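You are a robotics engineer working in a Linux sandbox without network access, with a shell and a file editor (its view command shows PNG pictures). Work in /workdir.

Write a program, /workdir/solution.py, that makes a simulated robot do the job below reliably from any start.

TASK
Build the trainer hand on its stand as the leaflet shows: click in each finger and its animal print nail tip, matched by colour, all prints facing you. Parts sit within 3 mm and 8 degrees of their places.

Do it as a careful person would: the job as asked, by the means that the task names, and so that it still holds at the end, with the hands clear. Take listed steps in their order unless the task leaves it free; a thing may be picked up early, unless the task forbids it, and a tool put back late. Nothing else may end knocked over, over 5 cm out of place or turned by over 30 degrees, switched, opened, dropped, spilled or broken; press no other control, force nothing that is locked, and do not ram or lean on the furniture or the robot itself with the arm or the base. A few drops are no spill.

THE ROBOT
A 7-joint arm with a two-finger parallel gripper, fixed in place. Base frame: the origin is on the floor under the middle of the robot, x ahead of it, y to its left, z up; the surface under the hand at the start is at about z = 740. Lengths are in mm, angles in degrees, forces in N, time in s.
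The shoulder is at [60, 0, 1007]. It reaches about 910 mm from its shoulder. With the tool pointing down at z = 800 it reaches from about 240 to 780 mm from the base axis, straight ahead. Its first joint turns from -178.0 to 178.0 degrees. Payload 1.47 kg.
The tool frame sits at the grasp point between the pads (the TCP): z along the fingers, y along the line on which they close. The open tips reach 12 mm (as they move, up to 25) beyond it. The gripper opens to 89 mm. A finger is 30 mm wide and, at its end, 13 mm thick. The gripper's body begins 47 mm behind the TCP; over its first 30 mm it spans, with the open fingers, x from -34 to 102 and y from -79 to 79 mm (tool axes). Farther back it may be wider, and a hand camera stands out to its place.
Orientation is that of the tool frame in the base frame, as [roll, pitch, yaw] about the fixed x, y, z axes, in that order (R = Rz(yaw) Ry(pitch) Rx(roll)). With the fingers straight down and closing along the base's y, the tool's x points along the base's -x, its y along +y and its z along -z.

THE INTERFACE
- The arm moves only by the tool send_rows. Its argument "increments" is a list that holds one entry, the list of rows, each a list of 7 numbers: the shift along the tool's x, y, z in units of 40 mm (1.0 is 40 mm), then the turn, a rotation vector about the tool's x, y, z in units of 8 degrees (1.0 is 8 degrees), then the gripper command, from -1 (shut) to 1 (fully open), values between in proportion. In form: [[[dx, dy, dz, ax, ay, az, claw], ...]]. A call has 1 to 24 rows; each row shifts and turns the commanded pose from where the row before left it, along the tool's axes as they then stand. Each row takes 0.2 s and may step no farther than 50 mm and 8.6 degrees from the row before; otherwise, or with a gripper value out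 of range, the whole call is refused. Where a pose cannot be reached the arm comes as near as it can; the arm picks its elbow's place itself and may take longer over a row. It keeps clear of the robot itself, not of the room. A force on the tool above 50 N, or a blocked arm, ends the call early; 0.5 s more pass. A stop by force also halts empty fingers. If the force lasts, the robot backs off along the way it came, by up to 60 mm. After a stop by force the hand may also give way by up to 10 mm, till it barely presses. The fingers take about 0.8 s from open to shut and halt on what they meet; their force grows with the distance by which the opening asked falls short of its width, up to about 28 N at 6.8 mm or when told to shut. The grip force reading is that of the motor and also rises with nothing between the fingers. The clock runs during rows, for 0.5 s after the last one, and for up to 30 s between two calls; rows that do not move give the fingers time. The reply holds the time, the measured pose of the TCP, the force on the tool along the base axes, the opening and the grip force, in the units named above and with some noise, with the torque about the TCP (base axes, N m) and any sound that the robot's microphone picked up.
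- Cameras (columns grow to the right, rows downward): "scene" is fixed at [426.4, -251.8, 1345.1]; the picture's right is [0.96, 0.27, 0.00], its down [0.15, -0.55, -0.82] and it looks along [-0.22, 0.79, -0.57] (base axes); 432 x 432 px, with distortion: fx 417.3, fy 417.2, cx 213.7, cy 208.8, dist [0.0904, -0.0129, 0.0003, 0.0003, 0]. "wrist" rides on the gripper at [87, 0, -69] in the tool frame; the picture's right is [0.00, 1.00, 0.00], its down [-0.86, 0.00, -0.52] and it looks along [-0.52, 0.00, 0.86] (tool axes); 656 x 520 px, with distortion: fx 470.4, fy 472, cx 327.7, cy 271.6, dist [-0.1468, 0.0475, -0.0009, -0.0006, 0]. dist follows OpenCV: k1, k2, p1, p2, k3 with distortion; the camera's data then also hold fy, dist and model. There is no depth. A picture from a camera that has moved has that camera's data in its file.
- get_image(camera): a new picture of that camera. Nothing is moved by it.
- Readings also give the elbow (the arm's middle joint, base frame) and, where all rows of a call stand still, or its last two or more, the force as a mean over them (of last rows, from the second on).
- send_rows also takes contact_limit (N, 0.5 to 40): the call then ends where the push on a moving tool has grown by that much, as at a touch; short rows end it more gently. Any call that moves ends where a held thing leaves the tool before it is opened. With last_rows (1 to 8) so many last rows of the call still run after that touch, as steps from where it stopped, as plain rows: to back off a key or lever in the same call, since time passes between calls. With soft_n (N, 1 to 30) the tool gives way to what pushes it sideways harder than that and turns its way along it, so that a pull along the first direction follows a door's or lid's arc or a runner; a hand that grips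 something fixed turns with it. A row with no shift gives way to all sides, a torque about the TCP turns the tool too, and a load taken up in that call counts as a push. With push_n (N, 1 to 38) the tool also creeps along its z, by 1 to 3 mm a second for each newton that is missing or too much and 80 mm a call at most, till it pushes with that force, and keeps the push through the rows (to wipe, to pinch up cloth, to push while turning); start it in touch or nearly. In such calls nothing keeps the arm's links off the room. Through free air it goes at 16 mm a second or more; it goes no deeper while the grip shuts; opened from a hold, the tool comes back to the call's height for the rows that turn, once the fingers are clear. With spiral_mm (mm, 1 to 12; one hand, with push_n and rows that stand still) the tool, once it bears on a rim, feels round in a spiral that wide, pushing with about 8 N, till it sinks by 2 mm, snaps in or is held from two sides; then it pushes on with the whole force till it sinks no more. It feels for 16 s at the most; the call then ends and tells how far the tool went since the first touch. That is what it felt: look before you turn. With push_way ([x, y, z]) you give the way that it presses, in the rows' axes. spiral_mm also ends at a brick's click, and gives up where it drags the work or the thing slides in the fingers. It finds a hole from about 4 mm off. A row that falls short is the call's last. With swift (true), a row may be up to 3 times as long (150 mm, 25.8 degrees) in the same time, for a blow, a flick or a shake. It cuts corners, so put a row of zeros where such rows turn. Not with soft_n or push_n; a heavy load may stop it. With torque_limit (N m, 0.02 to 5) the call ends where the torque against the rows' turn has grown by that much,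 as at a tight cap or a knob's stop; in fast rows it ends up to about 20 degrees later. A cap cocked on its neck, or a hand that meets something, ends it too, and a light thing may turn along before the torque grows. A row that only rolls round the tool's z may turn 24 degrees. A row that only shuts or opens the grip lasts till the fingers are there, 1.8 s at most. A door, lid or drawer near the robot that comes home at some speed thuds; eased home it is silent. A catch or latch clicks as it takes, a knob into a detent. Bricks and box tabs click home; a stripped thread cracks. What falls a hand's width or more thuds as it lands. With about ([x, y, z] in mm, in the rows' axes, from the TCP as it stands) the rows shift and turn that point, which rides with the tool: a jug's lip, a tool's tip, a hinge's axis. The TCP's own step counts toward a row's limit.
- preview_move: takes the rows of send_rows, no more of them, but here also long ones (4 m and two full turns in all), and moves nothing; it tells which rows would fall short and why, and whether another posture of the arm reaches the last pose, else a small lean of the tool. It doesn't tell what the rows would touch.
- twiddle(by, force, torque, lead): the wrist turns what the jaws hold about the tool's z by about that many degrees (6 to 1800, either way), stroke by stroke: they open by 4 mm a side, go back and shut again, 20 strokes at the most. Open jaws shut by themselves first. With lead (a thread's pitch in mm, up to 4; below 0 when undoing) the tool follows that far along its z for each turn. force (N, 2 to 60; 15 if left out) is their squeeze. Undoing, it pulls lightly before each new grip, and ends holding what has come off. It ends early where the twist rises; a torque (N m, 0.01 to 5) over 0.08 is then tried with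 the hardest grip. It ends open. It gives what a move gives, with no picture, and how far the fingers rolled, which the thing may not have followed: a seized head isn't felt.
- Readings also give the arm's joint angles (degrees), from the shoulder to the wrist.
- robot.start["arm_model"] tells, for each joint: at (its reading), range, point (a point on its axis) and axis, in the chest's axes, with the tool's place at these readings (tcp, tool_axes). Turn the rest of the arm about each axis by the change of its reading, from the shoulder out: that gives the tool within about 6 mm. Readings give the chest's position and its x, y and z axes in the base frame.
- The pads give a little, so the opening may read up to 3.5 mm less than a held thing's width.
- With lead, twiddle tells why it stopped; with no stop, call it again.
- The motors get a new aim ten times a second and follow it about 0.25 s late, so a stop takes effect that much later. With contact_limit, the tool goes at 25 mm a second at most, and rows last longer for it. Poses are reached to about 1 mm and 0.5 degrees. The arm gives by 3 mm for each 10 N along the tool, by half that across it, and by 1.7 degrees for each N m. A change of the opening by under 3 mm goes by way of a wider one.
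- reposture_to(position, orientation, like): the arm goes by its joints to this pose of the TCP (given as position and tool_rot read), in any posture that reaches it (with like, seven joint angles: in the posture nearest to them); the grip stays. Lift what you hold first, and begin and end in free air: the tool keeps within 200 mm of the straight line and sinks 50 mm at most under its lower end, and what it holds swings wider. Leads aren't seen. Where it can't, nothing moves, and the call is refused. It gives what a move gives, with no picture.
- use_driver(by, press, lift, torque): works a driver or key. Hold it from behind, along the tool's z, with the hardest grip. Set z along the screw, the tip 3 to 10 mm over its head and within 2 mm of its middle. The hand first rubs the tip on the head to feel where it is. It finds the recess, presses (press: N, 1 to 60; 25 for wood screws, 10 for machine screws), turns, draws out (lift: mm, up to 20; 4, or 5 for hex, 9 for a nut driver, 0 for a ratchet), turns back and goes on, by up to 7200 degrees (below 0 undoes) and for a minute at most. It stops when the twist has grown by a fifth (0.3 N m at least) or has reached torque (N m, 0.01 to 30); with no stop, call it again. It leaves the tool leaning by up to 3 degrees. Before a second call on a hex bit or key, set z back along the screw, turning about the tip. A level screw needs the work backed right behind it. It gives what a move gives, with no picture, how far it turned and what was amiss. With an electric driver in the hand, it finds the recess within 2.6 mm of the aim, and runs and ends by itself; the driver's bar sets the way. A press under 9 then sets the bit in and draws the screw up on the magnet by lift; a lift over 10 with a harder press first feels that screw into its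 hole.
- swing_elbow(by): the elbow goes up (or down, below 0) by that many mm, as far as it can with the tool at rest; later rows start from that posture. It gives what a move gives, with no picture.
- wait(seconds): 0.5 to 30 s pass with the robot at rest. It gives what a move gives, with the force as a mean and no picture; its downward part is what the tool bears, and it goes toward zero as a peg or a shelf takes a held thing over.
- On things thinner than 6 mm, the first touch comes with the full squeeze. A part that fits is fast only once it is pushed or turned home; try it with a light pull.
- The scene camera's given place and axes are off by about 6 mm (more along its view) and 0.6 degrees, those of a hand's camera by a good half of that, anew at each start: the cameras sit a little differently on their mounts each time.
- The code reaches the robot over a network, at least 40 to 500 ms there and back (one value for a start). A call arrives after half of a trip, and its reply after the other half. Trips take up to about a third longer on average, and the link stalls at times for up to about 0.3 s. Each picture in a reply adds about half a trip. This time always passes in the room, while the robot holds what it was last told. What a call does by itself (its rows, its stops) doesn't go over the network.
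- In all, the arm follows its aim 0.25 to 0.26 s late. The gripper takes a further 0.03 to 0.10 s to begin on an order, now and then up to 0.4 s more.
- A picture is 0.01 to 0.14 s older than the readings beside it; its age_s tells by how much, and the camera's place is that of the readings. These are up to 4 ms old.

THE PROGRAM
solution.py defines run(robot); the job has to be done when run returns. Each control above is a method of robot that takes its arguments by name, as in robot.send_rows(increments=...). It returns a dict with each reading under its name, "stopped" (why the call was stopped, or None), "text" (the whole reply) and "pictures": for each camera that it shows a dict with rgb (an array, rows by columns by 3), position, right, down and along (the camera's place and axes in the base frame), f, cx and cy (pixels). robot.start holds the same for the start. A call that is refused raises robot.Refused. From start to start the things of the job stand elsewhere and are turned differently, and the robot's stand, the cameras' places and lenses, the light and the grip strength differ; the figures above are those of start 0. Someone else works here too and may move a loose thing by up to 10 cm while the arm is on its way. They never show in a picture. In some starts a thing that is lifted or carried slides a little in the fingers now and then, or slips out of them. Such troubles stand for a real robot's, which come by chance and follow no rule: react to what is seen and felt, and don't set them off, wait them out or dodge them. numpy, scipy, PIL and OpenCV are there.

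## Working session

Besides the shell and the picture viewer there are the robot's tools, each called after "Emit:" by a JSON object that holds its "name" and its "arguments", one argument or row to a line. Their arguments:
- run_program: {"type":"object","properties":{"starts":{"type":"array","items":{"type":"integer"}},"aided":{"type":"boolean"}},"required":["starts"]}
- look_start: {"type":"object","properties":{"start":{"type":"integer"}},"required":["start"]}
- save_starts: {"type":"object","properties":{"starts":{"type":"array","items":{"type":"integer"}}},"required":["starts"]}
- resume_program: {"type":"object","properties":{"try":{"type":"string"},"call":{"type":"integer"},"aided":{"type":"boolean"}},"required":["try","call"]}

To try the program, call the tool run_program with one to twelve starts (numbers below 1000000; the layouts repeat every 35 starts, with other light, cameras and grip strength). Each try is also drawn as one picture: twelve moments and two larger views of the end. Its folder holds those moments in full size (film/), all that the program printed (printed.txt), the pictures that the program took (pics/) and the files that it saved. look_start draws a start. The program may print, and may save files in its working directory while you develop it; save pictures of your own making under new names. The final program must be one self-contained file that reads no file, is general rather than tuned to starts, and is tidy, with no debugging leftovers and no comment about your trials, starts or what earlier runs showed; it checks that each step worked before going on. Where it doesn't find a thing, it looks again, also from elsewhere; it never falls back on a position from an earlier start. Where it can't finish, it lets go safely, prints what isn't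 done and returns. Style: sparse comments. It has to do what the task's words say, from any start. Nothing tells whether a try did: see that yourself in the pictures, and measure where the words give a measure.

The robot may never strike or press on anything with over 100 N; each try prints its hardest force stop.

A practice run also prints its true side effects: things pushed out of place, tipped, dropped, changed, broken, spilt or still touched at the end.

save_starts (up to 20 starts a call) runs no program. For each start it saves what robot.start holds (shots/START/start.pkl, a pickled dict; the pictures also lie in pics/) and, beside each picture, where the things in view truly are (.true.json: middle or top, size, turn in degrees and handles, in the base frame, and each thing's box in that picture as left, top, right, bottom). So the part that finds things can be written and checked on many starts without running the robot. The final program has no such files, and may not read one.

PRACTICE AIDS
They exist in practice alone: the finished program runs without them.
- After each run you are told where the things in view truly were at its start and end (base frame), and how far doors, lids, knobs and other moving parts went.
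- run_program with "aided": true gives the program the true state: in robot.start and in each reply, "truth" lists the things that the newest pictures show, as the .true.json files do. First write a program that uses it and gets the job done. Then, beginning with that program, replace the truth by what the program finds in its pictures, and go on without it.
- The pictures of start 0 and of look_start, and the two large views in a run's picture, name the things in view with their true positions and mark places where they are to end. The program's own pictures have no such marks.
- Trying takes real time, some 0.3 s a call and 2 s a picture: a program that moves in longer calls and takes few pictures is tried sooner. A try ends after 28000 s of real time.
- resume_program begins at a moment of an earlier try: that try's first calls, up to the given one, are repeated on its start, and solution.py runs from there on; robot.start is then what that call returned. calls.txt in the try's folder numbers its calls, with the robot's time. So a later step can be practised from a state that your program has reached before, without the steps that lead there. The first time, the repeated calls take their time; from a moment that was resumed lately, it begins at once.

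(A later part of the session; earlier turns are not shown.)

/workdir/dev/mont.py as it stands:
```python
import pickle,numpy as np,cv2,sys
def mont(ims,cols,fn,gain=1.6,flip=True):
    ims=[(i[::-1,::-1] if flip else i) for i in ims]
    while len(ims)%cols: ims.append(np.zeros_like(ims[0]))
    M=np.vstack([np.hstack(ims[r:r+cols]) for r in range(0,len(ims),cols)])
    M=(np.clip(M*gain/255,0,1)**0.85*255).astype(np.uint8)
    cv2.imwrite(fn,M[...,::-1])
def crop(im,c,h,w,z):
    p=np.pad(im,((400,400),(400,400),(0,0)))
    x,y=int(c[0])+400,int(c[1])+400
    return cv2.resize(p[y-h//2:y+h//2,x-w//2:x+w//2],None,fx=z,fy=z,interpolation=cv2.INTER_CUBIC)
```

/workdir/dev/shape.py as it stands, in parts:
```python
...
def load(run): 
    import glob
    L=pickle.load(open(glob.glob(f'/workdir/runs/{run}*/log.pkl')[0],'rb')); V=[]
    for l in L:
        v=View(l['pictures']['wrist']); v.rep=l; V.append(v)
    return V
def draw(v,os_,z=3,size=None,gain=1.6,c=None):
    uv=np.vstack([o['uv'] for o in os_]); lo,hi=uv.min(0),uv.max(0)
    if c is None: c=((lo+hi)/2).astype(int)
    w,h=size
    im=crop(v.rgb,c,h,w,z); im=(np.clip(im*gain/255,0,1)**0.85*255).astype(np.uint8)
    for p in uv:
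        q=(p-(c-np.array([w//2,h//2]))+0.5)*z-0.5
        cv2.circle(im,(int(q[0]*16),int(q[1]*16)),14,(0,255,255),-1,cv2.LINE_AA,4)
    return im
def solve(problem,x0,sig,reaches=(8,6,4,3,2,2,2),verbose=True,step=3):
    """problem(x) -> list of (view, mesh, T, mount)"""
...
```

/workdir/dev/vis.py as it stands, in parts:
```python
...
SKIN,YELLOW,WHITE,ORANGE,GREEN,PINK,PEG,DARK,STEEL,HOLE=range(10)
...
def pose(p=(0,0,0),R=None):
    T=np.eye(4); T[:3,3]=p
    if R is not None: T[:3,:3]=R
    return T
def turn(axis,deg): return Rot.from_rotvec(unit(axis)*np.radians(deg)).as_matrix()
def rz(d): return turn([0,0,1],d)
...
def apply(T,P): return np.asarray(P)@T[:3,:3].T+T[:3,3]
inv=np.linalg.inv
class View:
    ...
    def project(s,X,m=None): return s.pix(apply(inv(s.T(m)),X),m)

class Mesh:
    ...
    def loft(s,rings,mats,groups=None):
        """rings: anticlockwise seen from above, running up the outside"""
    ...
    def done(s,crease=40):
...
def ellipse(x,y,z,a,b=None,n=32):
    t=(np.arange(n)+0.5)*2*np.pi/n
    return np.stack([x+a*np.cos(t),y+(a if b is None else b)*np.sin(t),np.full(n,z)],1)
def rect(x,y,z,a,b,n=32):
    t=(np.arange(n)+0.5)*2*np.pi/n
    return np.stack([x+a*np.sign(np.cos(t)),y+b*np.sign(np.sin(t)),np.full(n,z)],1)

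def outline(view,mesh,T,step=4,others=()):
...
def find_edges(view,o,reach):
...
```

View /tmp/a.png

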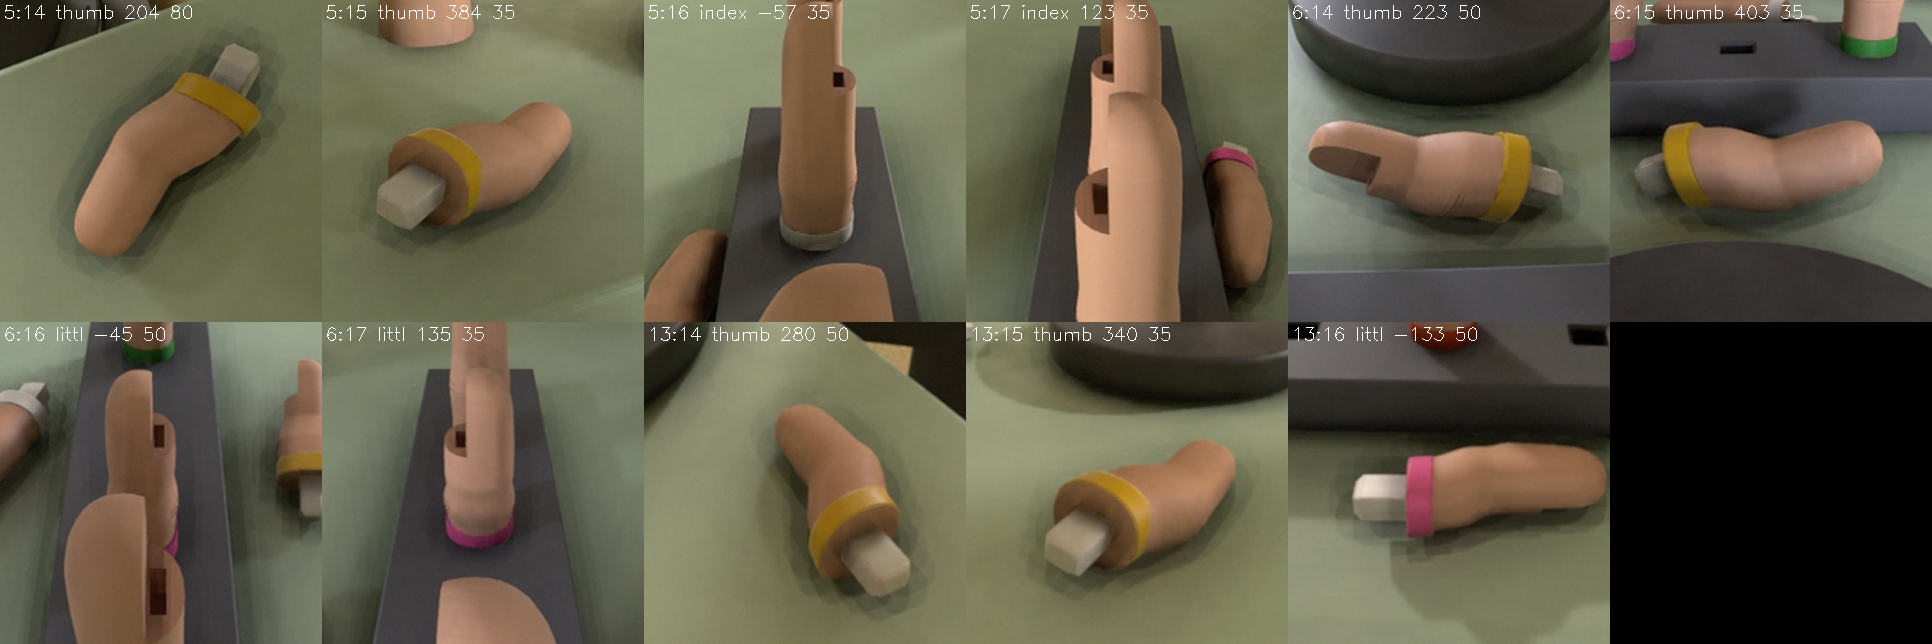

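View /tmp/b.png

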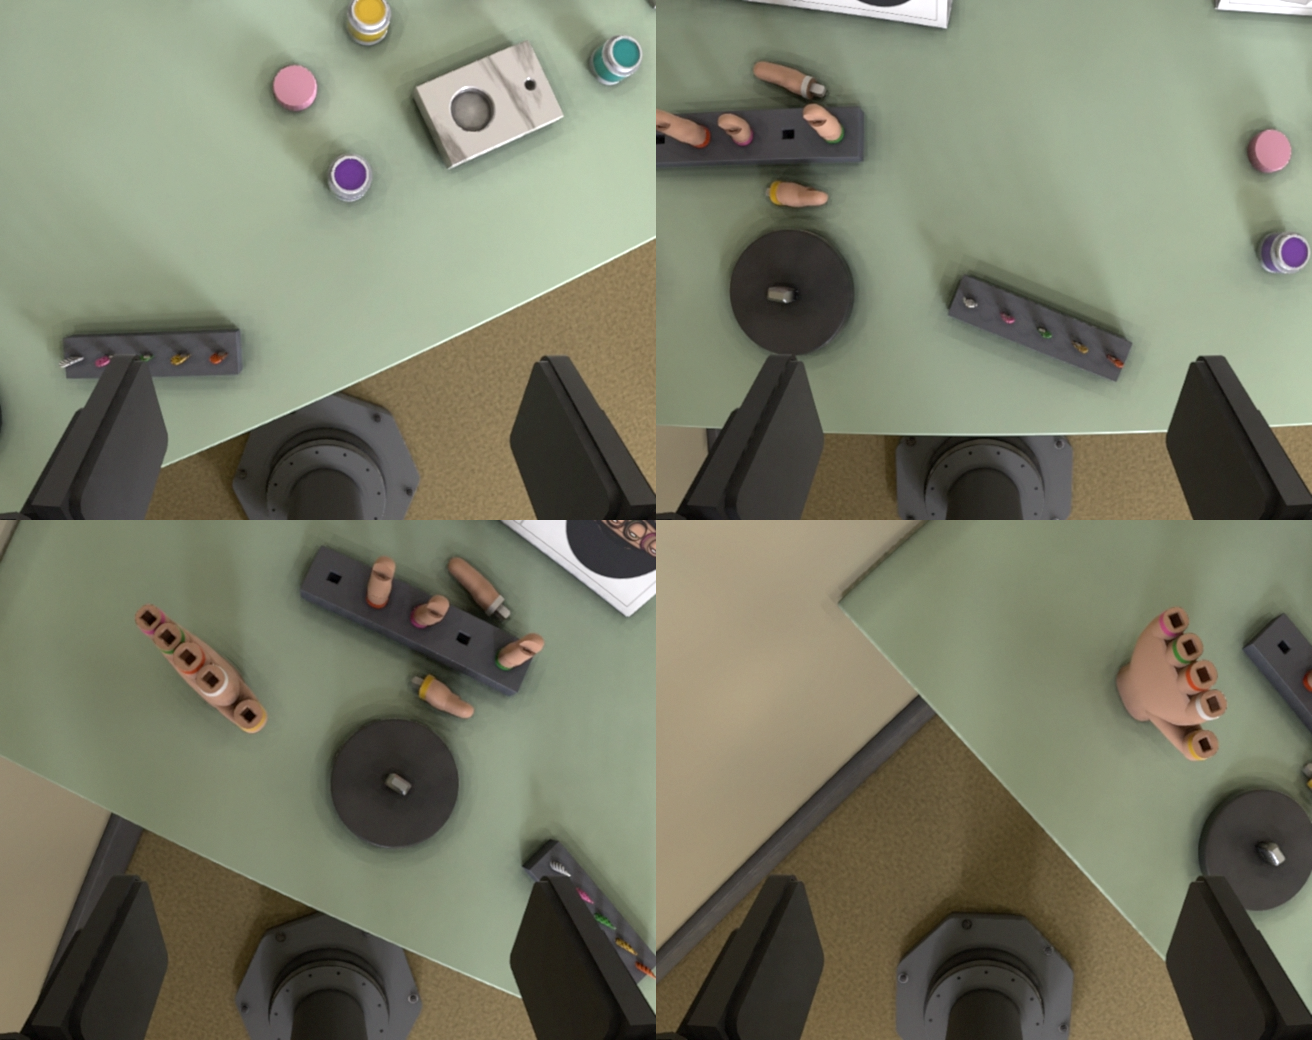

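```bash
cd /workdir/dev; cat > joint.py <<'E'
from shape import *
import scipy.sparse as sp
class Joint:
    """blocks: name -> [x, x0, sigma]; items: (view, mount block, pose block, T0, shape block, builder, group)"""
    def __init__(s): s.B={}; s.items=[]; s.smooth=[]
    def block(s,n,x0,sig): s.B[n]=[np.array(x0,float),np.array(x0,float),np.broadcast_to(np.array(sig,float),len(x0)).copy()]
    def T(s,it,x=None):
        x=s.B[it[2]][0] if x is None else x
        return pose(it[3][:3,3]+x[:3],Rot.from_rotvec(np.radians(x[3:])).as_matrix()@it[3][:3,:3])
    def outlines(s,step=3):
        s.mesh={}
        for it in s.items:
            if it[4] not in s.mesh: s.mesh[it[4]]=it[5](s.B[it[4]][0]).done()
        O=[]
        for it in s.items:
            View.mount=s.B[it[1]][0]
            oth=[(s.mesh[j[4]],s.T(j)) for j in s.items if j[0] is it[0] and j is not it]
            O.append(outline(it[0],s.mesh[it[4]],s.T(it),step,oth))
        return O
    def run(s,reaches):
        off={};n=0
        for k,b in s.B.items(): off[k]=n;n+=len(b[0])
        for reach in reaches:
            O=s.outlines(); dV={}
            for it in s.items:
                k=it[4]
                if k not in dV:
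                    x,_,sg=s.B[k]; dV[k]={i:(it[5](x+np.eye(len(x))[i]*1e-3).V-s.mesh[k].V)/1e-3 for i in np.flatnonzero(sg>0)}
            Js=[];R=[];W=[]
            for it,o in zip(s.items,O):
                if not len(o['P']): o['r']=np.zeros(0); continue
                v=it[0];m=s.B[it[1]][0];T=s.T(it); hit,w=find_edges(v,o,reach)
                f=lambda P,T,m:((v.project(apply(T,P),m)-hit)*o['nor']).sum(1)
                r=f(o['P'],T,m); J=np.zeros((len(r),n))
                for i in range(7): J[:,off[it[1]]+i]=(f(o['P'],T,m+np.eye(7)[i]*1e-3)-r)/1e-3
                for i in range(6): J[:,off[it[2]]+i]=(f(o['P'],s.T(it,s.B[it[2]][0]+np.eye(6)[i]*1e-3),m)-r)/1e-3
                g=np.stack([(f(o['P']+np.eye(3)[i]*1e-3,T,m)-r)/1e-3 for i in range(3)],1)
                for i,d in dV[it[4]].items(): J[:,off[it[4]]+i]=((d[o['e'][:,0]]*(1-o['t'][:,None])+d[o['e'][:,1]]*o['t'][:,None])*g).sum(1)
                Js.append(sp.csr_matrix(J));R.append(r);W.append(w); o['r']=r[w>.5]
            J=sp.vstack(Js).tocsc();r=np.concatenate(R);w0=np.concatenate(W)
            x,x0,sg=[np.concatenate([b[i] for b in s.B.values()]) for i in range(3)]; fr=np.flatnonzero(sg>0); J=J[:,fr]; d=np.zeros(len(fr))
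            S=np.zeros((len(s.smooth),n))
            for i,(k,idx,c) in enumerate(s.smooth): S[i,off[k]+np.array(idx)]=c
            for _ in range(6):
                e=r+J@d; w=w0/(1+(e/max(reach/4,0.6))**2)**2
                H=(J.T@J.multiply(w[:,None])).toarray()+np.diag(1/sg[fr]**2)+S[:,fr].T@S[:,fr]
                d=-np.linalg.solve(H,J.T@(w*r)+(x-x0)[fr]/sg[fr]**2+S[:,fr].T@(S@x))
            x[fr]+=d; sd=np.zeros(n); sd[fr]=np.sqrt(np.diag(np.linalg.inv(H))); s.sd={}
            for k,b in s.B.items(): b[0]=x[off[k]:off[k]+len(b[0])]; s.sd[k]=sd[off[k]:off[k]+len(b[0])]
        s.O=O; print('median',np.median(abs((r+J@d)[w0>.5])))
def palm(s):
    m=Mesh(); h2,a,b,ch,cd=s[15:20]
    for i,col in enumerate((YELLOW,WHITE,ORANGE,GREEN,PINK)):
        x,z,r=s[i],s[5+i],s[10+i]
        m.loft([ellipse(x,0,z-20,r),ellipse(x,0,z-h2-3,r),ellipse(x,0,z-h2,r),ellipse(x,0,z,r),rect(x,0,z,a+ch,b+ch),rect(x,0,z-cd,a,b),rect(x,0,z-2,a,b),rect(x,0,z-13,a,b),rect(x,0,z-13,0,0)],[SKIN,SKIN,col,SKIN,SKIN,HOLE,HOLE,HOLE],[-1,0,0,0,0,0,-1,-1])
    return m
def stand(s):
    R,h,a,b,top,ch,cd=s
    m=Mesh().loft([ellipse(0,0,0,R,n=64),ellipse(0,0,h,R,n=64),ellipse(0,0,h,0,n=64)],DARK)
    return m.loft([rect(0,0,h,a,b,4),rect(0,0,top-cd,a,b,4),rect(0,0,top,a-ch,b-ch,4),rect(0,0,top,0,0,4)],STEEL)
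RUNS={'005':{'palm':(105,552,-65),'stand':(246,430,-45)},'007_start5':{'palm':(291,417,35),'stand':(331,274,-47)},'007_start6':{'palm':(131,650,116),'stand':(249,513,126)},'007_start13':{'palm':(192,493,139),'stand':(235,319,-64)}}
if __name__=='__main__':
    from scipy.optimize import least_squares
    Jn=Joint(); PS=np.r_[-48.5,-19.5,2.5,24.5,46.5, 84,121,124,121,118, 11.2,10.2,10.3,10,9.3, 6,5.2,3.8,1,1]
    Jn.block('palm',PS,np.r_[1,1,0,1,1,1,1,0,1,1,[1]*5,1,1,1,0,0]); Jn.block('stand',[60,18,9,5,43,2,2],[0,1,1,1,0,1,1])
    for r,t in RUNS.items():
        V=load(r); m=np.zeros(7)
        P=V[5:12] if r=='005' else [v for v in V if v.rep['tag'][0]=='trainer palm']
        S=V[:5] if r=='005' else [v for v in V if v.rep['tag'][0]=='hand stand']
        Tp=pose([*t['palm'][:2],740],rz(t['palm'][2])); X=apply(Tp,np.c_[PS[:5],np.zeros(5),PS[5:10]-1])
        blobs=[]
        for v in P:
            g=v.img[...,1]; n,l,st,c=cv2.connectedComponentsWithStats(((g<0.3*np.median(g))&(v.img[...,0]>1.25*g)).astype(np.uint8)); blobs.append(c[(st[:,4]>100)&(st[:,4]<1500)])
        def res(m):
            out=[]
            for v,c in zip(P,blobs):
                u=v.project(X,np.r_[m,0,0,0,0]); out+=list((u-c[np.linalg.norm(u[:,None]-c,axis=2).argmin(1)]).ravel()) if len(c) else []
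            return np.array(out)
        m[:3]=least_squares(res,np.zeros(3),loss='cauchy',f_scale=4).x; print(r,m)
        Jn.block('m'+r,m,[5,5,8,1,1,1,0]); Jn.block('p'+r,np.zeros(6),[2,2,2,0,0,2]); Jn.block('s'+r,np.zeros(6),[2,2,2,0,0,2])
        for v in P: Jn.items.append((v,'m'+r,'p'+r,Tp,'palm',palm))
        for v in S: Jn.items.append((v,'m'+r,'s'+r,pose([*t['stand'][:2],740],rz(t['stand'][2])),'stand',stand))
    Jn.run((8,6,4,3,2,2,2))
    for k,b in Jn.B.items(): print(k,b[0],'' if k[0]!='m' else Jn.sd[k])
    print([round(float(np.median(abs(o['r']))),2) for o in Jn.O])
    pickle.dump({k:b[0] for k,b in Jn.B.items()},open('cal.pkl','wb'))
    O=Jn.outlines()
    mont([draw(Jn.items[k][0],[O[k]],3,(150,150),2,c=np.array([328,272])) for k in (7,8,18,19,28,29,38,39)],4,'/tmp/a.png',1)
E
time python3 joint.py
```

```text
005 [-1.31  2.01 -7.82  0.    0.    0.    0.  ]
007_start5 [ 1.82 -0.62  5.58  0.    0.    0.    0.  ]
007_start6 [-3.2   1.04  2.19  0.    0.    0.    0.  ]
007_start13 [6.46 0.45 7.45 0.   0.   0.   0.  ]
median 0.3937072109443828
palm [-48.8  -19.61   2.5   24.6   46.76  83.62 121.   124.   120.96 117.98  11.29  10.2   10.4   10.16   9.73   6.86   5.13   3.91   1.     1.  ] 
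stand [60.   16.18  9.16  5.42 43.    2.33  1.98] 
m005 [-1.14  2.44 -8.62  0.18 -0.19 -0.12  0.  ] [0.11 0.09 0.06 0.03 0.04 0.04 0.  ]
p005 [ 0.01 -0.53  0.12  0.    0.    0.01] 
s005 [-0.24  0.32 -0.38  0.    0.   -0.88] 
m007_start5 [ 0.8  -0.32  3.52  0.1   0.37  0.1   0.  ] [0.1  0.1  0.06 0.03 0.04 0.03 0.  ]
p007_start5 [0.28 1.46 0.34 0.   0.   0.12] 
s007_start5 [-0.5  -0.3   0.54  0.    0.   -0.  ] 
m007_start6 [-3.4   1.71  0.37  0.16  0.09 -0.2   0.  ] [0.1  0.1  0.06 0.03 0.04 0.04 0.  ]
p007_start6 [ 0.32  0.54  0.56  0.    0.   -0.41] 
s007_start6 [0.56 0.   0.53 0.   0.   1.13] 
m007_start13 [ 6.13  2.13  3.99  0.48  0.08 -0.09  0.  ] [0.11 0.1  0.05 0.03 0.04 0.03 0.  ]
p007_start13 [-1.15  0.41  0.67  0.    0.   -0.09] 
s007_start13 [ 0.16  0.03  0.82  0.    0.   -0.03] 
[0.45, 0.41, 0.39, 0.33, 0.39, 0.36, 0.43, 0.54, 0.37, 0.29, 0.47, 0.37, 0.37, 0.47, 0.41, 0.35, 0.29, 0.36, 0.23, 0.34, 0.29, 0.48, 0.4, 0.46, 0.3, 0.38, 0.43, 0.46, 0.46, 0.5, 0.26, 1.02, 0.54, 0.4, 0.33, 0.38, 0.43, 0.52, 0.38, 0.27, 0.5, 0.37]
real	0m9.254s
user	0m8.404s
sys	0m0.919s
```

View /tmp/a.png

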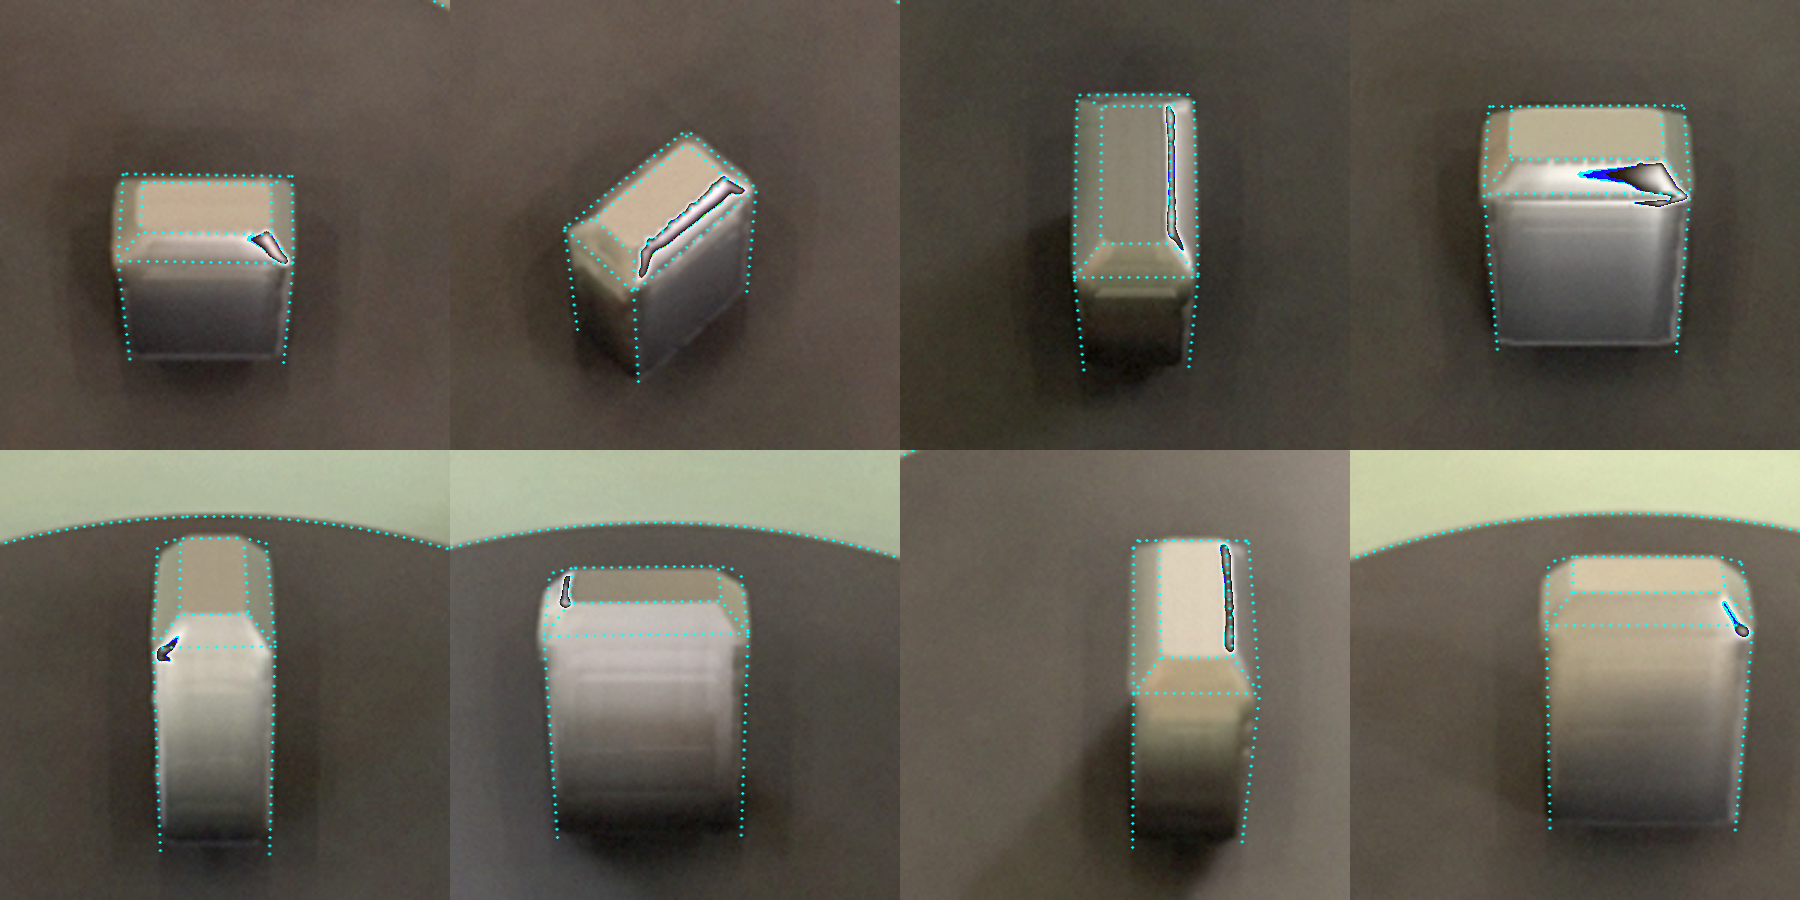

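```bash
cd /workdir/dev; sed -i 's#im\*gain/255#im.astype(float)*gain/255#' shape.py; sed -i 's#np.clip(M\*gain/255#np.clip(M.astype(float)*gain/255#' mont.py; cat > fit_fingers.py <<'E'
from joint import *
from scipy.interpolate import CubicSpline
CAL=pickle.load(open('cal.pkl','rb'))
NAMES=['thumb','index','middle','ring','little']; COL=[YELLOW,WHITE,ORANGE,GREEN,PINK]
LEN=[50,64,72,66,50]; BEND=[-10,-4.5,0,1.5,8]; RAD=[10.3,9.3,9.4,9,8.4]
K=9
def finger(i):
    def build(s):
        L,hb,rb,dome,ledge,bed,ry,pa,pb,pl,pc,sa,sb,sy,sx=s[:15]; xs=s[15:15+K]; rs=s[15+K:]
        top=L-dome; u=np.linspace(0,1,K); fx=CubicSpline(u,xs); fr=CubicSpline(u,rs)
        zl=L-ledge; z=np.r_[np.linspace(hb,zl,14),np.linspace(zl,top,4)]; t=(z-hb)/(top-hb); x=fx(t); r=fr(t)
        a=np.linspace(0,np.pi/2,7)[1:]; z=np.r_[z,top+dome*np.sin(a)]; x=np.r_[x,[x[-1]]*6]; r=np.r_[r,r[-1]*np.cos(a)]
        R=[rect(0,0,-pl,0,0),rect(0,0,-pl,pa-pc,pb-pc),rect(0,0,-pl+pc,pa,pb),rect(0,0,0,pa,pb),ellipse(0,0,0,rb),ellipse(0,0,hb,rb)]; M=[PEG,PEG,PEG,SKIN,COL[i],COL[i]]
        for k in range(len(z)):
            e=ellipse(x[k],0,z[k],r[k],r[k]*ry)
            if k>=14: e[:,1]=np.maximum(e[:,1],-bed)
            R.append(e); M.append(SKIN)
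        m=Mesh().loft(R,M[:-1])
        return m.loft([rect(x[14]+sx,-sy,zl,sa,sb,4),rect(x[14]+sx,-sy,zl+0.02,sa,sb,4),rect(x[14]+sx,-sy,zl+0.02,0,0,4)],HOLE)
    return build
def init(i):
    u=np.linspace(0,1,K); zz=6+u*(LEN[i]-16); t=np.clip((zz-4)/(LEN[i]-26),0,1)
    return np.r_[LEN[i],5,RAD[i]+0.8,10,20,2.5,1,4.8,3.5,13,1,3.6,1.2,4,0, BEND[i]*t*t*(3-2*t), RAD[i]*(1-0.13*u)]
def lying(c,yaw,i,down=True,tilt=92):
    R=rz(yaw)@turn([1,0,0],tilt if down else -tilt)
    return pose(np.array(c,float)-R@[BEND[i]*0.4,0,(LEN[i]-13)/2],R)
def standing(c,yaw,i):
    R=rz(yaw); return pose(np.array([*c,760.])-R@[[0,-1.8,0,0.4,3.6][i],0,0],R)
INST={'005':[(3,standing((393,549),-45,3),1),(2,standing((299,643),-45,2),1),(0,lying((138,389,750),142,0,tilt=95),0),(1,lying((337,477,750),-53,1),0),(4,lying((294,509,749),48,4),0)],
'007_start5':[(1,standing((394,535),-57,1),1),(2,standing((346,607),-57,2),1),(3,standing((419,496),-57,3),1),(0,lying((201,352,750),84,0,tilt=95),0)],
'007_start6':[(4,standing((327,646),-45,4),1),(2,standing((292,681),-45,2),1),(3,standing((387,586),-45,3),1),(1,lying((390,660,750),-153,1),0)],
'007_start13':[(0,lying((122,381,750),40,0,tilt=95),0),(1,lying((286,435,750),130,1),0),(4,lying((320,584,749),-133,4),0)]}
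if __name__=='__main__':
    Jn=Joint()
    for i in range(5):
        Jn.block(NAMES[i],init(i),np.r_[1,1,1,2,2,1,.02,.3,.3,.3,.3,.3,.3,1,.3,[2]*K,[1]*K])
        for o in (15,15+K):
            for k in range(K-2): Jn.smooth.append((NAMES[i],[o+k,o+k+1,o+k+2],np.array([1,-2,1])*1.0))
    for r,L in INST.items():
        V=load(r); View.mount=CAL['m'+r]; Jn.block('m'+r,CAL['m'+r],0)
        for i,T,up in L:
            Jn.block(f'{r}{NAMES[i]}',np.zeros(6),[1,1,.2,.2,.2,1] if up else [1,1,1,3,3,3])
            for v in V:
                X=apply(T,[[0,0,0],[0,0,LEN[i]]]); u=v.project(X); d=apply(inv(v.T()),X)[:,2].mean()
                if (u>5).all() and (u<[650,400]).all() and 50<d<330 and not(u[:,1].max()>340 and abs(u[:,0]-328).max()>150): Jn.items.append((v,'m'+r,f'{r}{NAMES[i]}',T,NAMES[i],finger(i)))
    print([(n,sum(it[4]==n for it in Jn.items)) for n in NAMES])
    Jn.run((8,8,6,6,4,4,3,3,2,2,2))
    for k,b in Jn.B.items():
        if k in NAMES: print(k,b[0][:15],'\n   ',b[0][15:15+K],b[0][15+K:])
        elif k not in CAL: print(k,b[0])
    pickle.dump({k:b[0] for k,b in Jn.B.items()},open('fing.pkl','wb'))
    O=Jn.outlines(); ims=[]
    for n in NAMES:
        ks=sorted([k for k,it in enumerate(Jn.items) if it[4]==n],key=lambda k:-len(O[k]['P']))[:6]
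        ims+=[draw(Jn.items[k][0],[O[k]],1.3,(250,250),1.5) for k in ks]
    mont(ims,6,'/tmp/a.png',1)
E
time python3 fit_fingers.py
```

```text
[('thumb', 18), ('index', 16), ('middle', 4), ('ring', 7), ('little', 14)]
median 0.4451162387395206
thumb [50.47  5.86 11.25  9.5  17.84  2.12  0.99  4.52  3.51 13.11  1.1   3.6   1.2   4.    0.  ] 
    [-1.3  -3.48 -5.53 -7.76 -9.15 -9.42 -9.37 -9.35 -9.28] [10.99 10.98 11.28 10.69  9.53  8.94  8.89  8.75  8.55]
index [65.61  5.98 10.08 10.   20.06  2.43  0.97  4.41  3.37 13.07  0.8   3.61  1.32  4.39  0.01] 
    [-0.38 -1.46 -2.43 -3.65 -4.53 -4.92 -5.07 -5.1  -4.99] [10.35  9.73 10.28  9.92  9.27  9.04  8.91  8.74  8.38]
middle [73.27  5.81 10.22  8.69 18.24  2.71  0.96  4.8   3.5  13.    1.    3.8   1.2   4.18 -0.06] 
    [ 0.26 -0.04 -0.23 -0.37 -0.54 -0.65 -0.62 -0.62 -0.63] [ 9.93  9.9  10.3   9.93  9.24  9.04  8.81  8.67  8.2 ]
ring [67.2   6.44  9.96  9.43 21.    2.59  0.98  4.79  3.51 13.01  0.99  3.65  1.27  4.22 -0.02] 
    [0.35 0.62 0.98 1.38 1.67 1.87 1.86 1.89 1.87] [ 9.63  9.54 10.03  9.52  8.9   8.86  8.74  8.58  8.22]
little [50.59  6.04  9.42  8.13 21.    2.71  0.96  4.56  3.34 13.07  1.1   3.63  1.25  4.08  0.01] 
    [1.37 2.78 4.46 6.23 7.42 7.63 7.59 7.54 7.52] [9.19 9.64 9.73 8.96 9.03 8.92 8.79 8.55 8.25]
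005ring [-0.46  0.66 -0.11  0.27 -0.05 -0.18]
005middle [0. 0. 0. 0. 0. 0.]
005thumb [-1.31 -0.62  1.    2.02  4.23 -0.15]
005index [-1.11  0.42  0.3  -2.05 -3.84  0.43]
005little [-0.02 -0.28 -0.03  9.25 -5.54  0.24]
007_start5index [-0.97  0.44  0.3   0.12 -0.26  0.34]
007_start5middle [ 0.14 -0.47 -0.06  0.01 -0.03  0.64]
007_start5ring [ 0.18 -0.28  0.06  0.09 -0.26 -0.61]
007_start5thumb [-0.98 -0.35  1.43  6.92  0.5  -0.85]
007_start6little [ 0.24 -0.31  0.4   0.06 -0.08 -0.8 ]
007_start6middle [ 0.92 -0.81  0.18  0.1  -0.12  0.76]
007_start6ring [-0.2   0.3   0.11  0.04 -0.22 -0.17]
007_start6index [ 1.62 -0.38  0.58 -3.15  5.05  0.57]
007_start13thumb [-1.09  0.01  1.91  4.84 -3.95 -0.63]
007_start13index [ 0.46 -1.25 -0.69  3.46  4.35 -0.22]
007_start13little [ 0.58 -0.34  0.63  3.57 -1.99 -0.2 ]
real	0m20.023s
user	0m21.261s
sys	0m0.923s
```

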